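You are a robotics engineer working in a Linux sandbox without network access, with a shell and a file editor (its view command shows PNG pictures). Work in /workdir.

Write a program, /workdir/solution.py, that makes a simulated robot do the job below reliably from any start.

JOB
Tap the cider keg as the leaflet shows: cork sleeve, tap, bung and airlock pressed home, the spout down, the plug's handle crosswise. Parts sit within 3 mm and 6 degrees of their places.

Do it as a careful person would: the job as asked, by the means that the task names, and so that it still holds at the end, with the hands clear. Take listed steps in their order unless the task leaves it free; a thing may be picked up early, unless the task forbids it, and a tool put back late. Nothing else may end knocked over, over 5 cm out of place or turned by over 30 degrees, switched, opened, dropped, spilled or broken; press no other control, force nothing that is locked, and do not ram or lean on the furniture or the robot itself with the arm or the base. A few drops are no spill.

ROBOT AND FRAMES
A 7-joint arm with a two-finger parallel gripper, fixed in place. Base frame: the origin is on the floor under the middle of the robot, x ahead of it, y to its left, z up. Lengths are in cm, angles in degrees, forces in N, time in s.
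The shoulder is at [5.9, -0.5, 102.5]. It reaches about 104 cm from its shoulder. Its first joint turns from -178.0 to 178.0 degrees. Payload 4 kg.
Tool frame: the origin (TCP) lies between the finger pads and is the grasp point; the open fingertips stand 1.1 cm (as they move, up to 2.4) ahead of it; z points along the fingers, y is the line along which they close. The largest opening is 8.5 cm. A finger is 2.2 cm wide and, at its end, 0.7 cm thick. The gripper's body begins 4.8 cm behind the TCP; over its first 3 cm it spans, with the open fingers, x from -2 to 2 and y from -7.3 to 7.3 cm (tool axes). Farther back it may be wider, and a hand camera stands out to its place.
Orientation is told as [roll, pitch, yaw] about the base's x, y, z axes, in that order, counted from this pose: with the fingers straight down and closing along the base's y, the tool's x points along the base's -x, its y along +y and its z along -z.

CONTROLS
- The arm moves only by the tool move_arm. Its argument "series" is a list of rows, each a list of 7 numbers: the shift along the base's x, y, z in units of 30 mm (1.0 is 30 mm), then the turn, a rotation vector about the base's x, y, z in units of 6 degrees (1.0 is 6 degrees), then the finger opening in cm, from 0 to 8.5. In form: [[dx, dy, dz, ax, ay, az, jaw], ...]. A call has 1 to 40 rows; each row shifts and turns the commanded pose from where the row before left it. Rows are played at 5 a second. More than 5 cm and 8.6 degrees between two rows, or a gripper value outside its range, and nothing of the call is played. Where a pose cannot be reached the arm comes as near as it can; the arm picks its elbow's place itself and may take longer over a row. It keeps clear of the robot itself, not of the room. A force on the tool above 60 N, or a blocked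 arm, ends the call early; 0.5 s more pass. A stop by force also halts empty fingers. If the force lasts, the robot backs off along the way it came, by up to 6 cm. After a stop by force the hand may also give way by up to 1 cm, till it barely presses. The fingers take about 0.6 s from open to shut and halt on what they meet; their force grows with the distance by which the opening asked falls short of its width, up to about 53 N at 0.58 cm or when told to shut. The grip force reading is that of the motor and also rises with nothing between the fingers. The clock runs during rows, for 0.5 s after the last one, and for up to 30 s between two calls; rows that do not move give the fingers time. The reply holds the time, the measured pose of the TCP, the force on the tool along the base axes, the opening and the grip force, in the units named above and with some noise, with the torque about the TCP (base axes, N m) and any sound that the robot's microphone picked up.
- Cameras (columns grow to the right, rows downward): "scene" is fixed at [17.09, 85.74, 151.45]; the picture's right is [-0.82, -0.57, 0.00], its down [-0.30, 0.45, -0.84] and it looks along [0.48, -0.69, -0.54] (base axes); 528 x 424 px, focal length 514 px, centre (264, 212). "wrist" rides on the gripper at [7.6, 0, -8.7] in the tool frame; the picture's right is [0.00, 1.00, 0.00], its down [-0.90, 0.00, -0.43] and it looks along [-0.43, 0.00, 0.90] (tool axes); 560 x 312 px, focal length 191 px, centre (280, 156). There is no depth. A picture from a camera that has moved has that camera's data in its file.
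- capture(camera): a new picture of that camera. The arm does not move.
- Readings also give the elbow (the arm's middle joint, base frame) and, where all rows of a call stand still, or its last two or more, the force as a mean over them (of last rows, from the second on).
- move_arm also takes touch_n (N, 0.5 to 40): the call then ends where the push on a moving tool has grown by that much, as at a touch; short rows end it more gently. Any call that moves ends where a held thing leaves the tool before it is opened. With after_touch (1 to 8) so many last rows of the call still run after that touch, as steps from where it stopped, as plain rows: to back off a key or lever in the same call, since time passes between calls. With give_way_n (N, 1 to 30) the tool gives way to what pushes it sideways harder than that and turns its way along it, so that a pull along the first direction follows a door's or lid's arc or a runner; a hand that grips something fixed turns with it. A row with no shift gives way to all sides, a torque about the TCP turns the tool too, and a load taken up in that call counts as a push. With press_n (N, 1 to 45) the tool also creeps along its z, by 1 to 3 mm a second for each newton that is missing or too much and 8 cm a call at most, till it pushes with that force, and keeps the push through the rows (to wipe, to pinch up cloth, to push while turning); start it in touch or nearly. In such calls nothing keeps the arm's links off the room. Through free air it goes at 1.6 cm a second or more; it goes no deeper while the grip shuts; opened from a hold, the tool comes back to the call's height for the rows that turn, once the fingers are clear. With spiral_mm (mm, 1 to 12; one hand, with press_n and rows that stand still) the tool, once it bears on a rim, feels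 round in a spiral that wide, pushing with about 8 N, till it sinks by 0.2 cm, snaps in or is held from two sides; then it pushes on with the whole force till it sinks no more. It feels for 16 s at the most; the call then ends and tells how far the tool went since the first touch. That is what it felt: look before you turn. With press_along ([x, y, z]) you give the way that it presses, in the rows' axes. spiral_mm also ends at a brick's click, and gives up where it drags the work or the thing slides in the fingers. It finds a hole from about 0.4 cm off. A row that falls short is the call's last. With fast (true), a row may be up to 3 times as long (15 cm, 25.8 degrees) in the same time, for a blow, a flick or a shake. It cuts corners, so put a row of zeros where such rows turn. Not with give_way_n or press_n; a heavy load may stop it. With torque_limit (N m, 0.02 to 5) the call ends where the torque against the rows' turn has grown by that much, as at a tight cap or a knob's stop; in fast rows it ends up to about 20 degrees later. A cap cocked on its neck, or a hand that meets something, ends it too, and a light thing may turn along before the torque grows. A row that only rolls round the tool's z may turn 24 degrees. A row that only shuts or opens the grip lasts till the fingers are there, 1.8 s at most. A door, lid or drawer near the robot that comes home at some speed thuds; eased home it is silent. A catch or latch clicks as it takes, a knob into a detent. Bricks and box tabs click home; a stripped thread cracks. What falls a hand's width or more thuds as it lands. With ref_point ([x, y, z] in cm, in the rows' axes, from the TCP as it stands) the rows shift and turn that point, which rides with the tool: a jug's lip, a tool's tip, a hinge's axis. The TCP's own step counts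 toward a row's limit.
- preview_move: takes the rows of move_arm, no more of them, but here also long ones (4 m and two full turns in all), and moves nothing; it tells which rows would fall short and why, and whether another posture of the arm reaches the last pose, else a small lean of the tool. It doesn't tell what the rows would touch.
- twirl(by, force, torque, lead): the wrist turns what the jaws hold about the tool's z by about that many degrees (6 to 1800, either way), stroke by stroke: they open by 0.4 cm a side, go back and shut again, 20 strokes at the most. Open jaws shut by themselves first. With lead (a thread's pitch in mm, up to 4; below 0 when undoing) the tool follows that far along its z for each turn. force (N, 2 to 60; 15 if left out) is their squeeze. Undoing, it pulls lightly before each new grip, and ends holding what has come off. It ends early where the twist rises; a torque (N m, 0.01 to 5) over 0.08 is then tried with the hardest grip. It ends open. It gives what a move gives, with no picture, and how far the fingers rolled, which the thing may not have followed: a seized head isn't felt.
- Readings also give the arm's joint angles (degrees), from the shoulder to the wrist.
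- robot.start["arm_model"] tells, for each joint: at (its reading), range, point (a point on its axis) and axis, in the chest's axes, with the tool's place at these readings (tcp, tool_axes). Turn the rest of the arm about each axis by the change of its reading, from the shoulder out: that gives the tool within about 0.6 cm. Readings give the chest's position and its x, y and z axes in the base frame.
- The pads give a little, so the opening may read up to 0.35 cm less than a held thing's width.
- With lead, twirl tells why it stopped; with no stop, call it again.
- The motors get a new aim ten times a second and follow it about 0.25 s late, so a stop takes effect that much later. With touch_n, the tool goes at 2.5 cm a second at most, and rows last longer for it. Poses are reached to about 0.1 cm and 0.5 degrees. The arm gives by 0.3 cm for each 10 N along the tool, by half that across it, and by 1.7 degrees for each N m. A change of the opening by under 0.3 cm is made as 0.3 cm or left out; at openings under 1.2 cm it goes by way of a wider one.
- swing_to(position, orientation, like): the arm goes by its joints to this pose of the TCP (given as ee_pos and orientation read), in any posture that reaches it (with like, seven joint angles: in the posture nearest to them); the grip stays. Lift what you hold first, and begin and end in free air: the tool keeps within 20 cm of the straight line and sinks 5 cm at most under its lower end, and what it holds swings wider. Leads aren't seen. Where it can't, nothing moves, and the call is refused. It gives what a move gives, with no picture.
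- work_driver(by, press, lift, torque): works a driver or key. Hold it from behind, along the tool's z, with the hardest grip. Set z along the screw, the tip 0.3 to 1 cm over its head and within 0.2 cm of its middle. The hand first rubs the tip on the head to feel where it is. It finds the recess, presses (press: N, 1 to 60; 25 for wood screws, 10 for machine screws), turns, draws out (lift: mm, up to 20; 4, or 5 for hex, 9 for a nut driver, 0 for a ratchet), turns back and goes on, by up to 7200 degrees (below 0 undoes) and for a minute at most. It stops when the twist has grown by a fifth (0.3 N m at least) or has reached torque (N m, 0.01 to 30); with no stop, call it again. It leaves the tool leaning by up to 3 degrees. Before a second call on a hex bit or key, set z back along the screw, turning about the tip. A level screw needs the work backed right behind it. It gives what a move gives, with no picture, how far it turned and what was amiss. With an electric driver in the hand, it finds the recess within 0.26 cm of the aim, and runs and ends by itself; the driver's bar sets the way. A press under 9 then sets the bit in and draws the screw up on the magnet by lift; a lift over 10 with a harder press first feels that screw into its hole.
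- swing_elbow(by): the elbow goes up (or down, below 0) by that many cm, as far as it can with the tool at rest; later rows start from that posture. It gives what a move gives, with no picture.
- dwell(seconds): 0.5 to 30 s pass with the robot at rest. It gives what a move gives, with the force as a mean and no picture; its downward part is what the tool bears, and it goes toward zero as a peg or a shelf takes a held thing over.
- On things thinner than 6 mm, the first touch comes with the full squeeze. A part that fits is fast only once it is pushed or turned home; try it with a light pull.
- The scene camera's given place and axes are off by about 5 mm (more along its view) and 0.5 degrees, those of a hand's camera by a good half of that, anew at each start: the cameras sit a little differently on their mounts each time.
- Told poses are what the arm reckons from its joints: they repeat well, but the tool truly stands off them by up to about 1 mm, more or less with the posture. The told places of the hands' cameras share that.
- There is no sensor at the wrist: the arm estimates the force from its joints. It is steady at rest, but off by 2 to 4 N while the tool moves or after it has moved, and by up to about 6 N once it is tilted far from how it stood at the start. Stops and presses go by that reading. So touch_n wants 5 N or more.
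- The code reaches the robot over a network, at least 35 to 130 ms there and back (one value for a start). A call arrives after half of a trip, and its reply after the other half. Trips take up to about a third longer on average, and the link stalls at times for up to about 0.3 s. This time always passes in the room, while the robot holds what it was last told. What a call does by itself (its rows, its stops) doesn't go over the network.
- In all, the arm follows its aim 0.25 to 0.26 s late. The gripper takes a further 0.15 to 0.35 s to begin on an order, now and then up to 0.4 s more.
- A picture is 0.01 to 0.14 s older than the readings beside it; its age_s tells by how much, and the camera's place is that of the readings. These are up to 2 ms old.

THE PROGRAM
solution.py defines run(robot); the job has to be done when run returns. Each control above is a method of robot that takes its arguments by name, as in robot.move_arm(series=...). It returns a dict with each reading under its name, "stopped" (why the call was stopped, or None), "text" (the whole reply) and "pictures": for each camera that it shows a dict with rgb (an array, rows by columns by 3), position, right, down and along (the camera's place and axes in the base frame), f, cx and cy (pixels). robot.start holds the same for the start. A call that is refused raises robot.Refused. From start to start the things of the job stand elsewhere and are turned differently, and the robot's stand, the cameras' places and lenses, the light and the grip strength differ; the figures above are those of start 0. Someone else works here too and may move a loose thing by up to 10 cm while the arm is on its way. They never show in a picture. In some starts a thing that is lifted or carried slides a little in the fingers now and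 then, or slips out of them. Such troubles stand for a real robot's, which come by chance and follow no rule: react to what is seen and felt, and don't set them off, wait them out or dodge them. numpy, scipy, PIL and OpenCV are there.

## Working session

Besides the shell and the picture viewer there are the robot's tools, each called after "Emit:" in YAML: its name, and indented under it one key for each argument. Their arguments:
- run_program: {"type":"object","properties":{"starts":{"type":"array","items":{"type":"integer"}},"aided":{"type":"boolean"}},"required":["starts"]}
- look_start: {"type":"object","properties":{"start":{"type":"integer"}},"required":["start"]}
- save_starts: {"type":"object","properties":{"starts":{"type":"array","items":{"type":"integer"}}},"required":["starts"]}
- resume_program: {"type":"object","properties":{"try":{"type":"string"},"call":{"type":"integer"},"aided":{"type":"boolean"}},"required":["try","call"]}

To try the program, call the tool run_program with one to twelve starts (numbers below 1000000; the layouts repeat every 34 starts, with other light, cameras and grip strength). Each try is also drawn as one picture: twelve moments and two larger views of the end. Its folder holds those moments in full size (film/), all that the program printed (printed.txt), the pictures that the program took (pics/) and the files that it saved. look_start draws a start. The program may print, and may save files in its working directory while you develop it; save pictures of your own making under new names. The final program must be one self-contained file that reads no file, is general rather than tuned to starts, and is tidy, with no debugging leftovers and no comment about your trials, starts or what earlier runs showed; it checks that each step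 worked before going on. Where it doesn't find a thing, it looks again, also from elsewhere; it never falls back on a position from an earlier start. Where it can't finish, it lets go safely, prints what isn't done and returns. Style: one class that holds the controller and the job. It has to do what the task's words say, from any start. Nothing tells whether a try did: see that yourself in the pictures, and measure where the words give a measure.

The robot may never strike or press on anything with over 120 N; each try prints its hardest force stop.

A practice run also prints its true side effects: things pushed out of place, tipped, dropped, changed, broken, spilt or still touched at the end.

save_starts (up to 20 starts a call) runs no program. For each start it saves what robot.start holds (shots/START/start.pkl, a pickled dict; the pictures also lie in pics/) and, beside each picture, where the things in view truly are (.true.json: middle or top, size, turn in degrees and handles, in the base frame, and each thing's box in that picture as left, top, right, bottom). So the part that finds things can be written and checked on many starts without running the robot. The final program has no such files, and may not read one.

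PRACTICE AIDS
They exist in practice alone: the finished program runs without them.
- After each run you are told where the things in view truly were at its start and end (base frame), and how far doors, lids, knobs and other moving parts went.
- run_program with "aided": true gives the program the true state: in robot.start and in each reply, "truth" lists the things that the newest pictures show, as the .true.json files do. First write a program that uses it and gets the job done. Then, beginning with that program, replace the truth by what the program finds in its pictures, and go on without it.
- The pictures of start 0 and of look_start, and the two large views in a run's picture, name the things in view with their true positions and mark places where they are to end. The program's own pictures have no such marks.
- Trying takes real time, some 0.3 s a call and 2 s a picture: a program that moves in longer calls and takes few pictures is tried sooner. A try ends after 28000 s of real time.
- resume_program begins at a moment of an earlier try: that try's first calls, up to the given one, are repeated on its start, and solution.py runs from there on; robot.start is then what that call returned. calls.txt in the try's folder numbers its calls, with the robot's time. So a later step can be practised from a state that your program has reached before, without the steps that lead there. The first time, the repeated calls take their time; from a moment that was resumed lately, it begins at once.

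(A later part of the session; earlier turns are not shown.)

```bash
cd /workdir; cat src/b_vision.py
```

```text
# ---------------------------------------------------------------- pictures

AREA_PITCH = 0.75
AREA = grid(np.arange(10, 115, AREA_PITCH), np.arange(-105, 105, AREA_PITCH), (TABLE,)).reshape(140, 280, 3)
SURE = 0.56
GAMMA = 1.5


def inside(mask):
    """How far each place of AREA lies inside a mask."""
    return cv2.distanceTransform(mask, cv2.DIST_L2, 5) * AREA_PITCH


def colour_maps(rgb):
    """For each material, how surely each pixel shows it (-1 to 1), judged against the green table top."""
    logs = np.log(cv2.GaussianBlur(rgb.astype(np.float32), (0, 0), 0.6) + 6)
    red, light, blue = logs[..., 0] - logs[..., 1], logs[..., 1], logs[..., 2] - logs[..., 1]
    greenness = np.where((red < 0.2) & (light > 3.8), -np.maximum(red - 0.1, blue) - red - blue, -1)
    table = greenness >= np.percentile(greenness, 92)
    for _ in range(4):
        middle = [np.median(channel[table]) for channel in (red, blue, light)]
        distance = np.hypot(red - middle[0], blue - middle[1]) + (light <= 3.8)
        table = distance <= max(0.07, distance.min())
    red, blue, light = red - middle[0], blue - middle[1], light - middle[2]

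    def all_of(*tests):
        return np.clip(np.minimum.reduce(tests), -1, 1).astype(np.float32)

    green = all_of((0.11 - np.abs(red)) / 0.04, (0.15 - np.abs(blue)) / 0.05, (0.16 - red - blue) / 0.06,
                   (light + 1.2) / 0.2)
    return {
        "table": green,
        "paper": -green,
        "wood": all_of((red - 0.17) / 0.06, (0.95 - red) / 0.2, (red - blue - 0.25) / 0.1, (light + 1.4) / 0.3),
        "walnut": all_of((red - 0.2) / 0.08, (red - blue - 0.15) / 0.1, (-0.35 - light) / 0.2),
        "white": all_of((red + blue - 0.13) / 0.06, (0.35 - red) / 0.1, (blue - 0.02) / 0.05, (light + 0.7) / 0.2),
        "red": all_of((red - 0.75) / 0.15, (blue + 0.1) / 0.15),
        "blue": all_of((blue - red - 0.13) / 0.08, (-0.4 - light) / 0.2),
    }


def new_view(camera, picture, tool, jaw):
    axes = facing(np.array(picture["along"], float), np.array(picture["down"], float))
    rgb = np.asarray(picture["rgb"])
    return Record(camera=camera, told=shift(picture["position"]) @ axes, f=picture["f"], size=rgb.shape[1::-1],
                  centre=np.array([picture["cx"], picture["cy"]]) - 0.5, colours=colour_maps(rgb),
                  tones=cv2.GaussianBlur((rgb.astype(np.float32) / 128) ** GAMMA, (0, 0), 0.5), tool=tool,
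                  hand=finger_solids(jaw) + [PALM] + (WRIST if camera == "scene" else []))


def project(view, points):
    """Pixels of points in the camera's frame; what is behind the camera lands outside the picture."""
    ahead = points[..., 2:] > 0.5
    return np.where(ahead, points[..., :2] / np.where(ahead, points[..., 2:], 1) * view.f + view.centre, -1e3)


def sample(image, pixels, method=cv2.INTER_LINEAR):
    pixels = pixels.astype(np.float32)
    return cv2.remap(image, pixels[..., 0], pixels[..., 1], method)


def blocked(body, place, eye, points, grow):
    """Which points a solid, grown by so much, hides from the eye."""
    local = inverse(place)
    eye, planes = apply(local, eye), body.planes
    rate = (apply(local, points) - eye) @ planes[:, :3].T
    with np.errstate(divide="ignore", invalid="ignore"):
        crossing = (grow - planes[:, 3] - planes[:, :3] @ eye) / rate
    enter, leave = np.where(rate < 0, crossing, -9).max(1), np.where(rate > 0, crossing, 9).min(1)
    return (enter < leave) & (enter < 1) & (leave > 0)


def may_hide(body, place, eye, spot):
    """Whether a solid lies on the eye's side of a spot."""
    planes = body.planes @ inverse(place)
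    parting = planes[(planes @ np.r_[spot, 1]).argmax()]
    return parting @ np.r_[eye, 1] < 0


def silhouette(view, eye, placed_solids):
    """The pixels that these solids cover."""
    mask = np.zeros(view.size[::-1], np.uint8)
    along = np.linspace(0, 1, 12)[:, None, None]
    for body, place in placed_solids:
        points = apply(inverse(eye) @ place, np.vstack(along * body.edges[:, 0] + (1 - along) * body.edges[:, 1]))
        pixels = project(view, points[points[:, 2] > 1])
        if len(pixels) > 2:
            cv2.fillConvexPoly(mask, cv2.convexHull(np.round(pixels).astype(np.int32)), 1)
    return cv2.dilate(mask, np.ones((3, 3), np.uint8)) > 0


# ---------------------------------------------------------------- finding shapes by their colour

def lying_turns(name):
    """The ways in which a loose part may stand, lie or lean, and the tilt of its axis in each."""
    rolls = {"tap": circle(4), "plug": circle(8)[:4]}.get(name, [0])
    yaws, tilts, rolls = grid(circle(24), np.array((0, 65, 90, 115, 180)) * DEG, rolls).T
    turns = spin(Z, yaws) @ spin(Y, tilts) @ spin(Z, rolls)
    looks = turns[:, :3, :3].reshape(-1, 9) if MODELS[name].rolls else turns[:, :3, 2]
    different = np.unique(looks.round(2) + 0.0, axis=0, return_index=True)[1]
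    return turns[different], tilts[different]


def stencils(shape, turns, sight):
    """A square of probe points across a line of sight, and for each colour and turn of the shape the
    weights that compare the probes inside its outline with those just outside."""
    across = facing(sight, Y + 0.37 * X)[:3, :2]
    cells = 26 if shape.radius < 20 else 40
    cell = 2.5 * shape.radius / cells
    probes = (grid(np.arange(cells), np.arange(cells))[:, ::-1] - (cells - 1) / 2) * cell @ across.T
    colours = sorted({body.colour for body in shape.painted if body.colour})
    weights = {colour: np.zeros((len(turns), cells * cells), np.float32) for colour in colours}
    for k, turn in enumerate(turns[:, :3, :3]):
        paint = np.zeros((cells, cells), np.uint8)
        turned = [((body.corners - shape.middle) @ turn.T, body.colour) for body in shape.painted]
        for corners, colour in sorted(turned, key=lambda item: -(item[0] @ sight).max()):
            flat = corners @ across / (1 + corners @ sight / (sight @ sight))[:, None] / cell + (cells - 1) / 2
            flat -= 0.5 * unit(flat - flat.mean(0))
            cv2.fillConvexPoly(paint, cv2.convexHull(np.round(flat * 16).astype(np.int32)),
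                               colours.index(colour) + 1 if colour else 9, shift=4)
        for number, colour in enumerate(colours, 1):
            inside = (paint == number).astype(np.uint8)
            around = (cv2.dilate(inside, np.ones((5, 5), np.uint8)) > inside) & (paint != 9)
            weights[colour][k] = (inside / max(inside.sum(), 25) - around / max(around.sum(), 25)).ravel()
    return probes, {colour: w / (2 * len(colours)) for colour, w in weights.items()}


def colour_match(shape, turns, middles, sights):
    """How well (-1 to 1) the shape shows for each turn and each place of its middle. A sight is a view,
    its camera's pose and the mask of the pixels that count."""
    score, counted = 0, 0.3
    for view, eye, valid in sights:
        probes, weights = stencils(shape, turns, middles.mean(0) - eye[:3, 3])
        local = inverse(eye)
        pixels = project(view, apply(local, middles)[:, None] + probes @ local[:3, :3].T)
        seen = sample(valid, pixels)
        for colour, weight in weights.items():
            score = score + weight @ (sample(view.colours[colour], pixels) * seen).T
            counted = counted + np.abs(weight) @ seen.T
    return score / counted


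def colour_peaks(colour, size, places, sights, count):
    """The places at which the views agree best on a patch of this colour and size."""
    total, counted = np.zeros(len(places)), 0.5
    for view, eye, valid in sights:
        points = apply(inverse(eye), places)
        blur = max(1.0, 0.25 * size * view.f / np.median(norm(points)))
        maps = cv2.GaussianBlur(np.dstack([(view.colours[colour] + 1) / 2 * valid, valid]), (0, 0), blur)
        found = np.vstack([sample(maps, pixels[None])[0] for pixels in np.array_split(project(view, points), 8)])
        total, counted = total + found[:, 0], counted + found[:, 1]
    strength, peaks = total / counted, []
    while len(peaks) < count and strength.max() > 0.02:
        peaks.append(places[strength.argmax()])
        strength[norm(places[:, :2] - peaks[-1][:2]) < 0.75 * size] = 0
    return peaks


# ---------------------------------------------------------------- fitting shapes to edges

def contour(shape, eye, gap):
    """Points, about this angle apart, on the lines of a shape that an eye in its frame sees, and their tangents."""
    lines, on_solid = [], 0
    for body in shape.solids:
        left, right = (planes[:, :3] @ eye + planes[:, 3] > 0 for planes in (body.left, body.right))
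        lines.append(body.edges[(left != right) | (left & right & body.sharp)])
        on_solid += len(lines[-1])
    for segments, normals in shape.marks:
        lines.append(segments[(unit(eye - segments[:, 0]) * normals).sum(1) > 0.25])
    start, end = np.vstack(lines).swapaxes(0, 1)
    lengths = norm(unit(start - eye) - unit(end - eye)) / gap
    reached = np.cumsum(lengths)
    steps = np.arange(0.5, reached[-1])
    line = np.searchsorted(reached, steps)
    points = end[line] + ((reached[line] - steps) / lengths[line])[:, None] * (start - end)[line]
    visible = np.ones(len(points), bool)
    for body in shape.solids:
        visible &= (line >= on_solid) | ~blocked(body, np.eye(4), eye, points, -0.04)
    return points[visible], unit(end - start)[line][visible]


def nearest_edges(view, pixels, normals, reach):
    """How far along its normal each pixel is from an edge of the picture, and how clear that edge is (0 to 1)."""
    steps = np.arange(-reach - 1.5, reach + 1.6, 0.5)
    line = pixels[:, None] + steps[:, None] * normals[:, None]
    aside = (normals[:, ::-1] * (1, -1))[:, None]
    tones = sum(sample(view.tones, line + k * aside, cv2.INTER_CUBIC) for k in (-1, 0, 1)) / 3
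    level = np.maximum(tones, 0).mean((1, 2)) ** (1 / GAMMA) + 0.03
    change = 43 * norm(tones[:, 2:] - tones[:, :-2]) / level[:, None]
    before, here, after, steps = change[:, :-2], change[:, 1:-1], change[:, 2:], steps[2:-2]
    merit = np.where((here >= after) & (here > before), np.minimum(here, 40) * np.exp(-1.4 * (steps / reach) ** 2), 0)
    best = np.arange(len(merit)), merit.argmax(1)
    before, here, after = before[best], here[best], after[best]
    offset = steps[best[1]] + np.clip(0.25 * (before - after) / np.minimum(before - 2 * here + after, -1e-6), -0.5, 0.5)
    return offset, np.clip((here - 4) / 16, 0, 1) * (merit[best] > 0)


def edge_errors(view, eye, name, places, reach):
    """Compares a thing's lines with a picture's edges: the errors in pixels, their weights, and how they
    change with a small motion of the thing (in its frame) and of the camera (in its frame)."""
    shape, relative = MODELS[name], inverse(eye) @ places[name]
    points, tangents = contour(shape, inverse(relative)[:3, 3], (2.5 if name in PARTS else 5) / view.f)
    pixels = project(view, apply(relative, points))
    keep = ((pixels > reach + 3) & (pixels < np.array(view.size) - reach - 4)).all(1)
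    others = [(body, place, 0.05) for other, place in places.items() if other != name for body in MODELS[other].bulk]
    for body, place, grow in others + [(body, view.tool, 0.15) for body in view.hand]:
        if keep.any():
            keep[keep] = ~blocked(body, place, eye[:3, 3], apply(places[name], points[keep]), grow)
    if keep.sum() < 3:
        return None
    points, pixels = points[keep], pixels[keep]
    seen = apply(relative, points)
    across = np.cross(seen, tangents[keep] @ relative[:3, :3].T)
    across /= np.maximum(norm(across[:, :2]), 1e-9)[:, None]
    offset, weight = nearest_edges(view, pixels, across[:, :2], reach)
    gain = across * view.f / seen[:, 2:]
    own = gain @ relative[:3, :3]
    return Record(offset=offset, weight=weight, pixels=pixels,
                  by_thing=np.hstack([own, np.cross(points - shape.middle, own)]),
                  by_camera=-np.hstack([gain, np.cross(seen, gain)]))


def fit_edges(views, places, mounts, slack, reaches):
    """Moves things and camera mounts till the things' lines lie on the pictures' edges.

    slack gives, for each thing or camera to be fitted, a 6 x n matrix of the motions that are likely.
    Returns the new places and mounts, and for each thing the share of its lines that found an edge."""
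    start, now = {**places, **mounts}, {**places, **mounts}
    ends = np.cumsum([0] + [motions.shape[1] for motions in slack.values()])
    columns = {name: slice(a, b) for name, a, b in zip(slack, ends, ends[1:])}
    amounts, support = np.zeros(ends[-1]), {}
    for reach in reaches:
        rows, errors, weights, owners = [np.zeros((0, ends[-1]))], [[]], [[]], []
        for view, name in product(views, [name for name in slack if name in places]):
            found = edge_errors(view, view.told @ now[view.camera], name, {key: now[key] for key in places}, reach)
            if found:
                rows.append(np.zeros((len(found.offset), ends[-1])))
                rows[-1][:, columns[name]] = found.by_thing @ slack[name]
                if view.camera in slack:
                    rows[-1][:, columns[view.camera]] = found.by_camera @ slack[view.camera]
                errors.append(found.offset)
                weights.append(found.weight)
                owners += [name] * len(found.offset)
        rows, errors, weights = np.vstack(rows), np.concatenate(errors), np.concatenate(weights)
        step = np.zeros(ends[-1])
        for _ in range(8):
            trust = weights / (1 + ((errors - rows @ step) / (0.25 * reach)) ** 2) / (0.4 * reach) ** 2
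            step = np.linalg.solve(rows.T * trust @ rows + np.eye(ends[-1]), rows.T @ (trust * errors) - amounts)
        amounts += step
        hits = np.minimum(2 * weights, 1) * (np.abs(errors - rows @ step) < 0.9)
        for name, motions in slack.items():
            middle = MODELS[name].middle if name in places else np.zeros(3)
            now[name] = start[name] @ shift(middle) @ twist(motions @ amounts[columns[name]]) @ shift(-middle)
            mine = [owner == name for owner in owners]
            support[name] = hits[mine].sum() / (sum(mine) + 5)
    return {name: now[name] for name in places}, {name: now[name] for name in mounts}, support


def freedom(shifts, turns, axes=np.eye(3)):
    """Likely motions: so many cm along, and so many degrees about, each of the axes."""
    return np.kron(np.eye(2), axes) * np.r_[np.broadcast_to(shifts, 3), np.broadcast_to(turns, 3) * DEG]
```

```bash
cd /workdir; cat src/c_arm.py src/d_grasps.py; sed -n 1,300p src/e_class.py
```

```text
# ---------------------------------------------------------------- the arm

def read_pose(reading):
    turn = Rotation.from_euler("xyz", reading["orientation"], degrees=True).as_matrix()
    return pose(turn @ FINGERS_DOWN, reading["ee_pos"])


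def arm_model(start):
    told = start["arm_model"]
    chest = pose(np.transpose(start["chest axes"]), start["chest position"])
    arm = Record(zero=np.radians(told["at"]), limits=np.radians(told["range"]), points=apply(chest, told["point"]),
                 axes=unit(np.array(told["axis"]) @ chest[:3, :3].T),
                 tool=chest @ pose(np.transpose(told["tool_axes"]), told["tcp"]))
    (arm.tool,), (arm.points,), (arm.axes,) = forward(arm, np.zeros((1, 7)))
    arm.zero = np.zeros(7)
    arm.shoulder = np.r_[arm.points[0, :2], arm.points[1, 2]]
    arm.upper, arm.fore, arm.hand = np.diff([*arm.points[[1, 3, 5], 2], arm.tool[2, 3]])
    arm.signs = np.sign(arm.axes @ (Y + Z))
    return arm


def forward(arm, joints):
    """For each row of joint angles the tool's pose, and a point on each joint's axis and its direction."""
    carried, points, axes = pose(at=np.zeros((len(joints), 3))), [], []
    for point, axis, angles in zip(arm.points, arm.axes, (joints - arm.zero).T):
        points.append(apply(carried, [point])[:, 0])
        axes.append(carried[:, :3, :3] @ axis)
        carried = carried @ shift(point) @ spin(axis, angles) @ shift(-point)
    return carried @ arm.tool, np.stack(points, 1), np.stack(axes, 1)


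def converge(arm, joints, goals, turning=1.0):
    """Moves each row of joint angles as little as it can towards its goal, within the joints' ranges."""
    weights = np.r_[np.full(3, 1 / 30), np.full(3, turning)]
    for _ in range(10):
        tools, points, axes = forward(arm, joints)
        error = np.hstack([(goals - tools)[:, :3, 3], turn_between(tools, goals)]) * weights
        rates = np.dstack([np.cross(axes, tools[:, None, :3, 3] - points), axes]) * weights
        step = rates @ np.linalg.solve(rates.swapaxes(1, 2) @ rates + 0.002 * np.eye(6), error[..., None])
        joints = np.clip(joints + np.clip(step[..., 0], -0.3, 0.3), *(arm.limits + (1 * DEG, -1 * DEG)).T)
    return joints


def ball_joint(turns, other_way):
    """The three angles, about z, y and z, that make up each turn."""
    side = -1 if other_way else 1
    return np.stack([np.arctan2(side * turns[..., 1, 2], side * turns[..., 0, 2]),
                     side * np.arccos(np.clip(turns[..., 2, 2], -1, 1)),
                     np.arctan2(side * turns[..., 2, 1], -side * turns[..., 2, 0])], -1)


def postures(arm, tools):
    """For each pose of the tool the joint angles of a fixed set of postures, and how awkward each one is."""
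    swivels = np.arange(-75, 76, 15) * DEG
    reach = tools[:, :3, 3] - arm.hand * tools[:, :3, 2] - arm.shoulder
    length, ahead = norm(reach), unit(reach)[:, None]
    bend = np.arccos(np.clip((length ** 2 - arm.upper ** 2 - arm.fore ** 2) / (2 * arm.upper * arm.fore), -1, 1))
    rise = np.arctan2(arm.fore * np.sin(bend), arm.upper + arm.fore * np.cos(bend))[:, None, None]
    above = unit(Z - ahead * ahead[..., 2:])
    out = np.cos(swivels)[:, None] * above + np.sin(swivels)[:, None] * np.cross(ahead, above)
    upper = facing(np.cos(rise) * ahead + np.sin(rise) * out, np.cross(out, ahead))[..., :3, :3]
    wrist = (upper @ spin(Y, bend)[:, None, :3, :3]).swapaxes(2, 3) @ (tools[:, None, :3, :3] @ arm.tool[:3, :3].T)
    elbow = np.broadcast_to(bend[:, None, None], upper.shape[:2] + (1,))
    joints = np.hstack([np.dstack([ball_joint(upper, back), elbow, ball_joint(wrist, flipped)])
                        for back, flipped in product((False, True), repeat=2)]) * arm.signs
    margins = np.minimum(joints - arm.limits[:, 0], arm.limits[:, 1] - joints) / DEG
    tight = np.maximum(0, 1 - margins / (25, 15, 25, 20, 25, 15, 25))
    awkward = (3 * tight ** 2 + np.maximum(0, 5 - margins)).sum(2)
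    awkward += np.tile(swivels, 4) ** 2 + np.maximum(0, 1 - np.abs(joints[..., 5]) / 0.35)
    from_mast = norm(arm.shoulder[:2] + arm.upper * upper[..., :2, 2] - MAST)
    usable = (margins > (4, 4, 4, 1, 4, 4, 4)).all(2) & (joints[..., 3] > 14 * DEG) & np.tile(from_mast > 15, 4)
    return joints, np.where(usable, awkward, np.inf)


def postures_along(arm, legs):
    """Like postures, for tools that go through several poses (legs, tools, 4, 4) in one posture.
    Gives the joint angles at the first pose."""
    joints, awkward = zip(*(postures(arm, tools) for tools in legs))
    jumps = np.abs(np.array(joints) - joints[0]).max((0, 3))
    return joints[0], np.where(jumps < 60 * DEG, np.max(awkward, 0) + 0.5 * jumps, np.inf)


def travel(start, goal):
    return 0.25 * np.abs(goal - start).max(-1) + 0.05 * np.abs(goal - start).sum(-1)


# ---------------------------------------------------------------- keeping clear

BODY_POINTS = np.vstack([points + 0.5 * unit(points - points.mean(0))
                         for points in (skin(body, 1.8) for body in [PALM] + WRIST)])


@lru_cache(maxsize=None)
def finger_points(jaw):
    return np.vstack([skin(body, 0.6 if k < 2 else 1.1) for k, body in enumerate(finger_solids(jaw))])


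def hand_points(jaw):
    return np.vstack([finger_points(round(jaw, 1)), BODY_POINTS])


def obstacle(body, place):
    corners = apply(place, body.corners)
    return Record(planes=body.planes @ inverse(place), low=corners.min(0), high=corners.max(0))


def clearance(poses, points, obstacles, enough, floor=TABLE):
    """For each pose of a cloud of points its least distance from the table and the obstacles, up to enough."""
    if len(poses) > 200:
        return np.concatenate([clearance(half, points, obstacles, enough, floor) for half in np.array_split(poses, 2)])
    clouds = apply(poses, points)
    gaps = np.minimum(clouds[..., 2].min(1) - floor, enough)
    low, high = clouds.min(1), clouds.max(1)
    for thing in obstacles:
        sets = np.nonzero((gaps > -0.2) & ((high > thing.low - enough) & (low < thing.high + enough)).all(1))[0]
        near = clouds[sets]
        which, point = np.nonzero(((near > thing.low - enough) & (near < thing.high + enough)).all(2))
        distances = (near[which, point] @ thing.planes[:, :3].T + thing.planes[:, 3]).max(1)
        np.minimum.at(gaps, sets[which], distances)
    return gaps


# ---------------------------------------------------------------- ways to hold a part

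HOVER = 6.0
STANDOFF = 1.5
ROOMY, TIGHT = 0.9, 0.2
TWIST = 18 * DEG
LOWERING = [shift(3 * Z), shift(1.5 * Z)]
WIGGLE = 5 * DEG
FEELING_PUSH, SLIDING_PUSH, WIGGLING_PUSH, HELD_PUSH, FIRM_PUSH = 15, 18, 25, 33, 48
EASY = 9


def grasp_table(tools, width, opening, costs):
    """Grasps: the tool's pose in the part's frame, the width gripped, the opening before and after, and a cost."""
    fields = [("tool", float, (4, 4)), ("width", float), ("opening", float), ("cost", float)]
    return np.array([(tool, width, opening, cost) for tool, cost in zip(tools, costs)], fields).view(np.recarray)


def own_turns(name):
    """The turns about its axis after which a part looks the same."""
    return spin(Z, MODELS[name].rolls or circle(24))


def own_obstacles(name):
    return [obstacle(body, np.eye(4)) for body in MODELS[name].solids]


def hold(name, tools, width, play, costs):
    """Those poses of the tool, in a part's frame, to which the hand can come and shut on this width."""
    opening = min(width + play, WIDE_OPEN)
    for back, jaw, needed in ((-0.3, width + 0.35, 0.03), (0, opening, 0.15), (1.5, opening, 0.15), (3, opening, 0.15)):
        clear = clearance(tools @ shift(-back * Z), hand_points(jaw), own_obstacles(name), 0.5, floor=-np.inf) > needed
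        tools, costs = tools[clear], costs[clear]
    return grasp_table(tools, width, opening, costs)


def holds_across(name, face, play, leans, depths, cost):
    """Grasps across a part's axis, with the fingers leaning every way along it."""
    roll, width, low, high, spread = face
    rolls = [roll, roll + np.pi] if roll is not None else circle(16) if MODELS[name].rolls else [0]
    roll, lean, flip, height, depth = grid(rolls, leans, (0, np.pi), np.linspace(low, high, 5)[1:], depths).T
    tools = (shift(height[:, None] * Z) @ spin(Y, np.pi - lean) @ spin(Z, flip)
             @ shift((depth - fingertip(width))[:, None] * Z))
    lines = apply(inverse(tools), grid((0, -spread, spread), (0,), np.linspace(low, high, 30))).reshape(-1, 3, 30, 3)
    gripped = ((np.abs(lines[..., 0]) < 1.05) & (lines[..., 2] < fingertip(width) - 0.15)).mean(2) * (high - low)
    costs = cost + 2.5 * np.maximum(0, 1.8 - gripped[:, 0]) + 0.5 * (1.4 - depth) * np.sin(lean)
    firm = gripped.max(1) > 0.7
    return hold(name, (spin(Z, roll - np.pi / 2) @ tools)[firm], width, play, costs[firm])


def holds_by_ends(name, play, depths, asides, cost):
    """Grasps by a part's two ends, which only serve to move it."""
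    shape = MODELS[name]
    length = shape.nose + shape.back
    roll, flip, depth, aside = grid(circle(12) if shape.rolls else [0], (0, np.pi), depths, asides).T
    tools = (spin(Z, roll) @ shift((shape.back - length / 2) * Z) @ facing(X, Z) @ spin(Z, flip)
             @ shift((depth - fingertip(length))[:, None] * Z + aside[:, None] * X))
    return hold(name, tools, length, play, cost + 4 - depth + np.abs(aside))


@lru_cache(maxsize=None)
def holds(name):
    """The ways to hold a part. Snug ones, for tight places, open the fingers less and may grip less deep."""
    shape, found = MODELS[name], []
    for cost, play, step, depths, asides in ((0, 1.4, 15, (0.5, 0.9, 1.4), (0,)),
                                             (3, 0.7, 7.5, (0.1, 0.3, 0.6), (-0.7, 0, 0.7))):
        found += [holds_across(name, face, play, np.arange(0, 181, step) * DEG, depths, cost + 2 * rank)
                  for rank, face in enumerate(shape.holds)]
        if shape.nose + shape.back < WIDE_OPEN - 0.8:
            found.append(holds_by_ends(name, play, [depth for depth in depths if depth > 0.2], asides, cost))
    return np.concatenate(found).view(np.recarray)


def pushes(name):
    """Poses of the tool, in a part's frame, at which the fingertips bear on the middle of its back."""
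    jaw = {"sleeve": 1.2, "tap": 1.8}.get(name, 0.0)
    roll, lean, flip = grid(circle(4) if MODELS[name].rolls else [0], np.arange(0, 61, 15) * DEG, (0, np.pi)).T
    edge = -1.1 * (lean > 0) * np.cos(flip)
    tools = (spin(Z, roll) @ shift(MODELS[name].back * Z) @ spin(Y, np.pi - lean) @ spin(Z, flip)
             @ shift(edge[:, None] * X - fingertip(jaw) * Z))
    clear = clearance(shift(0.3 * Z) @ tools, hand_points(jaw), own_obstacles(name), 0.5, floor=-np.inf) > 0.05
    return grasp_table(tools[clear], jaw, jaw, 4 * lean[clear])


def give(tool, force):
    """How far the tool's aim has to move to change its push by this force."""
    return 0.04 * (force + (force @ tool[:3, 2]) * tool[:3, 2])


class KegTapper:
    """The controller and the job. A step that fails raises RuntimeError, and is tried again after a new look."""

    def __init__(self, robot):
        self.robot = robot
        self.arm = arm_model(robot.start)
        self.stand = [obstacle(solid(lathe((6.5, 60), (6.5, 109), sides=12)), shift(self.arm.shoulder * (1, 1, 0))),
                      obstacle(solid(lathe((4, 60), (4, 200), sides=8)), shift((*MAST, 0)))]
        self.random = np.random.default_rng(0)
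        self.mounts = {"scene": np.eye(4), "wrist": np.eye(4)}
        self.places, self.lay = {}, {}
        self.views, self.table = [], np.zeros(AREA.shape[:2], np.float32)
        self.part, self.tried = None, []
        self.lost, self.snapped, self.shaken, self.seated = {}, set(), set(), []
        self.held = self.in_hand = self.grasp = None
        self.jaw = robot.start["grip_width"]
        self.rest, self.strain = np.zeros(3), np.zeros(3)
        self.read(robot.start)

    # ------------------------------------------------------------ moving

    def read(self, reply):
        """Takes in a reply, notices a snap or a lost part, and gives why the call was stopped, if it was."""
        self.tool, self.joints = read_pose(reply), np.radians(reply["joint angles"])
        self.width = reply["grip_width"]
        self.force = np.array(reply.get("mean force") or reply["wrist_force"])
        if "snap" in str(reply.get("heard")):
            self.snapped.add(self.part)
        if "pop" in str(reply.get("heard")):
            self.shaken.update(self.seated)
        if self.held:
            self.places[self.held] = self.tool @ self.in_hand
        if self.held and (self.width < 0.5 or "left the tool" in str(reply["stopped"])):
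            name, self.held = self.held, None
            if not self.in_hole(name):
                self.forget(name)
            raise RuntimeError(f"the {name} has slipped out of the fingers")
        return reply["stopped"]

    def move(self, goal, pace=1.0, **options):
        """Moves the tool in a straight line, by at most so many cm a row; keeps count of how far it lags its aim."""
        way, turn = (goal - self.tool)[:3, 3], turn_between(self.tool, goal)
        count = int(min(max(norm(way) / pace, norm(turn) / (4 * DEG)), 39)) + 1
        row = [*(way / 3 / count).tolist(), *(turn / (6 * DEG) / count).tolist(), self.jaw]
        stopped = self.read(self.robot.move_arm(series=[row] * count, **options))
        self.strain = np.zeros(3) if stopped else self.strain + (goal - self.tool)[:3, 3]
        return stopped

    def go(self, goal, within=0.3):
        """Moves through what should be free air, and makes sure that the tool has arrived."""
        for _ in range(3):
            stopped = self.move(goal, touch_n=12)
            if stopped:
                raise RuntimeError(f"the hand has met something ({stopped})")
            miss = max(norm((goal - self.tool)[:3, 3]), 10 * norm(turn_between(self.tool, goal)))
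            if miss < within:
                break
        if miss > 0.4:
            raise RuntimeError("the arm has fallen short")

    def touch(self, goal):
        """Moves slowly towards the goal till the tool meets something; pushes count from the force before it."""
        self.rest, self.strain = self.force, np.zeros(3)
        self.move(goal, pace=0.25, touch_n=7)

    def push(self, axis, limit, distance):
        """Pushes along the axis, harder each step and giving way sideways, till the part snaps in, the force
        reaches the limit or the tool has gone that far."""
        start, snapped = self.tool[:3, 3], len(self.snapped)
        for _ in range(25):
            force = self.rest - self.force
            if len(self.snapped) > snapped or force @ axis > limit or (self.tool[:3, 3] - start) @ axis > distance:
                break
            wanted = min(max(force @ axis, 3) + 5, limit + 3) * axis
            if self.move(shift(give(self.tool, wanted - force)) @ self.tool, pace=0.3):
                break

    def bear(self, axis, force, rows, **options):
        """Plays rows while the robot keeps up a push along the axis; gives why it stopped, if it did."""
        series = [[0, 0, 0, *(turn / (6 * DEG)).tolist(), self.jaw] for turn in rows]
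        stopped = self.read(self.robot.move_arm(series=series, press_n=force, press_along=axis.tolist(), **options))
        self.strain = np.zeros(3) if stopped else give(self.tool, self.rest - self.force)
        return stopped

    def ease(self):
        """Takes the push off, all but a trace, so that the tool stays where it is."""
        if norm(self.strain) > 0.3:
            self.move(shift(0.15 * unit(self.strain) - self.strain) @ self.tool, pace=0.5)

    def grip(self, jaw):
        """Opens or shuts the fingers, and waits till they stand still."""
        self.jaw, before = float(jaw), np.inf
        while abs(self.width - jaw) > 0.2 and abs(self.width - before) > 0.1:
            before = self.width
            self.read(self.robot.move_arm(series=[[0, 0, 0, 0, 0, 0, self.jaw]] * 2))

    def obstacles(self, without=None):
        return self.stand + [obstacle(body, place) for name, place in self.places.items() if name != without
                             for body in MODELS[name].bulk]

    def moving_points(self):
        """Points all over the hand and what it holds, in the tool's frame."""
        load = [apply(self.in_hand, MODELS[self.held].skin)] if self.held else []
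        return np.vstack([hand_points(self.width)] + load)

    def way_is_clear(self, way, obstacles):
        """Whether straight joint moves through these postures keep clear; nearer the ends they may come closer."""
        shares = np.linspace(0, 1, 7, endpoint=False)[:, None]
        joints = np.vstack([a + shares * (b - a) for a, b in zip(way, way[1:])] + [way[-1]])
        tools, pivots, axes = forward(self.arm, joints)
        gaps = clearance(tools, self.moving_points(), obstacles, 2.0)
        points = apply(tools, self.moving_points())
        needed = np.minimum(*(0.75 * gaps[end] - 0.1 + 0.1 * norm(points - points[end]).min(1) for end in (0, -1)))
        forearms = shift(pivots[:, 3]) @ facing(pivots[:, 5] - pivots[:, 3], axes[:, 3])
        room = clearance(forearms, np.linspace(0 * Z, self.arm.fore * Z, 9), obstacles[1:], 7.5)
        return (gaps >= np.minimum(needed, 1.5)).all() and room.min() > room[0] - 0.5

    def risk(self, tools):
        """How badly a fall of the held part could end at these poses: worst from high up and near the table's edge."""
        points = apply(tools @ self.in_hand, [MODELS[self.held].middle])[..., 0, :]
        room = sample(self.table, (points[..., 1::-1] - AREA[0, 0, 1::-1]) / AREA_PITCH)
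        drop = np.maximum(points[..., 2] - TABLE, 0)
        return 0.01 * drop + 0.5 - 0.5 * np.tanh((room - 2 - 0.6 * drop) / 6)

    def track(self, line, obstacles, margin):
        """Shifts each of a line of poses so that they make a short and safe track, which keeps a margin from all things."""
        offsets = self.random.normal(0, (7, 7, 12), (200, 3)) * np.linspace(0, 1, 200)[:, None] ** 0.7
        stops = shift(offsets) @ line[:, None]
        gaps = clearance(stops.reshape(-1, 4, 4), self.moving_points()[::3], obstacles, margin).reshape(len(line), -1)
        rates = 1 + 10 * self.risk(stops) if self.held else np.ones(gaps.shape)
        totals, tracks = np.zeros(1), line[None, :1]
        for poses, rate, gap in [*zip(stops, rates, gaps), (line[-1:], rates[-1, :1], margin)]:
            lengths = norm(poses[:, None, :3, 3] - tracks[:, -1, :3, 3])
            costs = totals + lengths * rate[:, None] + (0.15 if min(lengths.shape) > 1 else 0.5) * lengths ** 2
            tracks = np.hstack([tracks[costs.argmin(1)], poses[:, None]])
            totals = costs.min(1) + 30 * (margin - gap) + 300 * (gap < 0.5)
        return tracks[0, 1:-1]

    def way_to(self, goal):
        """A clear chain of postures to the goal; the joints turn about evenly while the TCP keeps to a track."""
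        obstacles = self.obstacles(without=self.held)
        start, end = forward(self.arm, np.array([self.joints, goal]))[0][:, :3, 3]
        for attempt in range(10):
            stride = 1.0 if self.held or attempt > 1 else 2.0
            count = 2 + int(max(np.abs(goal - self.joints).max() / (25 * DEG), norm(end - start) / 8) / stride)
            shares = np.linspace(0, 1, count)[:, None]
            even = self.joints + shares * (goal - self.joints)
            even += (attempt > 4) * np.sin(np.pi * shares) * self.random.normal(0, 20 * DEG, 7)
            line = pose(forward(self.arm, even)[0][:, :3, :3], start + shares * (end - start))
            stops = self.track(line, obstacles, (2.5 if self.held else 4) + 0.4 * attempt)
            way = np.vstack([self.joints, converge(self.arm, even, stops, turning=0.2), goal])
            steps = np.abs(np.diff(way, axis=0)).max(1)
            way = way[np.r_[True, np.minimum(steps[:-1], steps[1:]) > 1 * DEG, True]]
            if steps.max() < 70 * DEG and self.way_is_clear(way, obstacles):
                return way[1:]
        return None

    def reach(self, *tools):
        """Brings the tool through free air to the first pose, in a posture from which it can go on to the others.
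        Gives whether there was a clear way."""
        (joints,), (costs,) = postures_along(self.arm, np.array(tools)[:, None])
        for _ in range(8):
            best = (costs + travel(self.joints, joints)).argmin()
            if np.isinf(costs[best]):
                break
            costs[np.abs(joints - joints[best]).max(1) < 25 * DEG] = np.inf
            way = self.way_to(converge(self.arm, joints[[best]], tools[0][None])[0])
            if way is not None and all(self.swing_step(posture) for posture in way):
                return True
        return False

    def swing(self, *tools):
        if not self.reach(*tools):
            raise RuntimeError("there is no clear way for the arm")

    def swing_step(self, joints):
        """Goes to a posture; gives whether the robot accepted it."""
        tool = forward(self.arm, joints[None])[0][0]
        angles = Rotation.from_matrix(tool[:3, :3] @ FINGERS_DOWN).as_euler("xyz", degrees=True)
        try:
            stopped = self.read(self.robot.swing_to(position=tool[:3, 3].tolist(), orientation=angles.tolist(),
                                                    like=np.degrees(joints).tolist()))
        except self.robot.Refused:
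            return False
        if stopped:
            raise RuntimeError(f"the arm was stopped on its way ({stopped})")
        return True

    # ------------------------------------------------------------ looking

    def picture(self, camera):
        return new_view(camera, self.robot.capture(camera=camera)["pictures"][camera], self.tool, self.width)

    def look_at(self, spot, side, distance=28.0):
        """Takes a picture of a spot with the hand's camera, from as near to this side of it as the arm can."""
        azimuth, elevation, farther, roll = grid(circle(12), np.arange(20, 90, 13) * DEG, (-4, 0, 7), circle(12)).T
        sides = slope(azimuth, elevation)
        tools = (shift(spot + (distance + farther)[:, None] * sides) @ facing(-sides, Z) @ spin(Z, roll)
                 @ spin(X, -12 * DEG) @ inverse(CAMERA))
        joints, awkward = postures(self.arm, tools)
        costs = (awkward + travel(self.joints, joints)).min(1)
        costs += 6 * norm(sides - unit(side)) + 0.08 * np.abs(farther) + 4 * (1 + tools[:, 2, 2])
        points, obstacles = self.moving_points(), self.obstacles(without=self.held)
        free = (tool for tool in tools[np.argsort(costs)[:np.isfinite(costs).sum()]]
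                if clearance(tool[None], points, obstacles, 4.0) > 2.5)
        if any(self.reach(tool) for tool in islice(free, 0, 20, 5)):
            return self.picture("wrist")
        raise RuntimeError("the camera cannot be brought there")

    def eye(self, view):
        return view.told @ self.mounts[view.camera]

    def sights(self, views, name, spot=None):
        """The views, each with its camera's pose and the pixels in which the named thing could be told at the spot."""
        sights = []
        for view in views:
            eye = self.eye(view)
            covering = [(body, view.tool) for body in view.hand]
            for other, place in self.places.items():
                for body in MODELS[other].solids if other != name else ():
                    if other != "board" or spot is not None and may_hide(body, place, eye[:3, 3], spot):
                        covering.append((body, place))
            sights.append((view, eye, (~silhouette(view, eye, covering)).astype(np.float32)))
        return sights

    def refine(self, name, place, views, slack, reaches):
        """Fits a thing to the pictures' edges from this pose on; gives the pose and how well it shows there (0 to 1)."""
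        places, _, support = fit_edges(views, {**self.places, name: place}, self.mounts, {name: slack}, reaches)
        middle = apply(places[name], [MODELS[name].middle])
        colour = colour_match(MODELS[name], places[name][None], middle, self.sights(views, name, middle[0]))
        return places[name], (support[name] + colour.item()) / 2

    def search_fixture(self, name, views, area):
        """The pose and the sureness of the keg, the board or the leaflet, whose middle lies over the area."""
        shape = MODELS[name]
        sights = self.sights(views, name)
        offsets = grid(*[np.linspace(-0.45, 0.45, 15) * shape.radius] * 2, (0,))
        guesses = []
        for peak in colour_peaks(shape.solids[0].colour, shape.radius, area + shape.middle[2] * Z, sights, 20):
            away = bearing(peak - self.arm.shoulder)
            turns = spin(Z, circle(24) if name == "board" else away + np.linspace(-80, 80, 17) * DEG)
            scores = colour_match(shape, turns, peak + offsets, sights)
            for k in np.argsort(-scores.max(1))[:5]:
                guesses.append((scores[k].max(), shift(peak + offsets[scores[k].argmax()]) @ turns[k] @ shift(-shape.middle)))
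        guesses.sort(key=lambda guess: -guess[0])
        fits = [self.refine(name, place, views, freedom((3, 3, 0), (0, 0, 15)), (10, 7, 5, 3, 2)) for _, place in guesses[:8]]
        return max(fits, key=lambda fit: fit[1], default=(None, 0))

    def search_part(self, name, views):
        """The pose and the sureness of a loose part, wherever and however it lies on the table or the board."""
        shape, (turns, tilts), area = MODELS[name], lying_turns(name), AREA[self.table > 0]
        lowest = apply(turns, shape.corners - shape.middle)[..., 2].min(1)
        offsets = grid(*[np.linspace(-0.85, 0.85, 13) * min(shape.radius, 4)] * 2, np.arange(1, 4.6, 0.7))
        guesses = []
        for peak in colour_peaks(shape.solids[-1].colour, 3.5, np.vstack([area + 2 * Z, area + 3.8 * Z]),
                                 self.sights(views, name), 8):
            middles = offsets + (*peak[:2], TABLE)
            on_board = (np.abs(apply(inverse(self.places["board"]), middles)[:, :2]) < (9, 11)).all(1)
            gaps = lowest[:, None] + offsets[:, 2]
            scores = colour_match(shape, turns, middles, self.sights(views, name, peak))
            scores[(gaps < -0.45) | (gaps > 0.45 + 3.4 * on_board)] = -1
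            for tilt in np.unique(tilts):
                for k in np.argsort(-scores.max(1) * (tilts == tilt))[:2]:
                    guesses.append((scores[k].max(), shift(middles[scores[k].argmax()]) @ turns[k] @ shift(-shape.middle)))
        guesses.sort(key=lambda guess: -guess[0])
        fits = [self.refine(name, place, views, freedom(0.5, 15), (6, 4, 3, 2)) for _, place in guesses[:20]]
        place, _ = max(fits, key=lambda fit: fit[1], default=(None, 0))
        return self.refine(name, place, views, freedom(0.5, 15), (3, 2, 1.5, 1.5)) if fits else (None, 0)

    def middle(self, name):
        return apply(self.places[name], MODELS[name].middle)

    def bare_table(self, views):
        """A mask over the places of AREA: where the views agree on bare table."""
        green = counted = 0
        for view, eye, valid in self.sights(views, None):
            pixels = project(view, apply(inverse(eye), AREA))
            seen = sample(valid, pixels)
            green, counted = green + seen * sample(cv2.blur(view.colours["table"], (3, 3)), pixels), counted + seen
        bare = cv2.medianBlur((green > 0.5 * counted + 0.1).astype(np.uint8), 5)
        _, patches, sizes, _ = cv2.connectedComponentsWithStats(bare)
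        return bare * (sizes[patches, cv2.CC_STAT_AREA] > 200)

    def measure_table(self):
        """Notes for each place of AREA how far it lies inside the table's edge."""
        mask = self.bare_table(self.views) | (self.table > 0)
        if not mask.any():
            raise RuntimeError("the table is not to be seen")
        self.table = inside(cv2.fillConvexPoly(mask, cv2.convexHull(cv2.findNonZero(mask)), 1))

    def find_fixtures(self):
        """Finds the keg, the board and the leaflet roughly, in the scene's picture and if need be from above."""
        views = [self.picture("scene")]
        distance = norm(AREA[::2, ::2, :2] - self.arm.shoulder[:2])
        area = AREA[::2, ::2][(distance > 28) & (distance < 110)]
        for direction in np.array((30, -10, 60, -50, 0)) * DEG:
            for name in FIXTURES:
                if name not in self.places:
```

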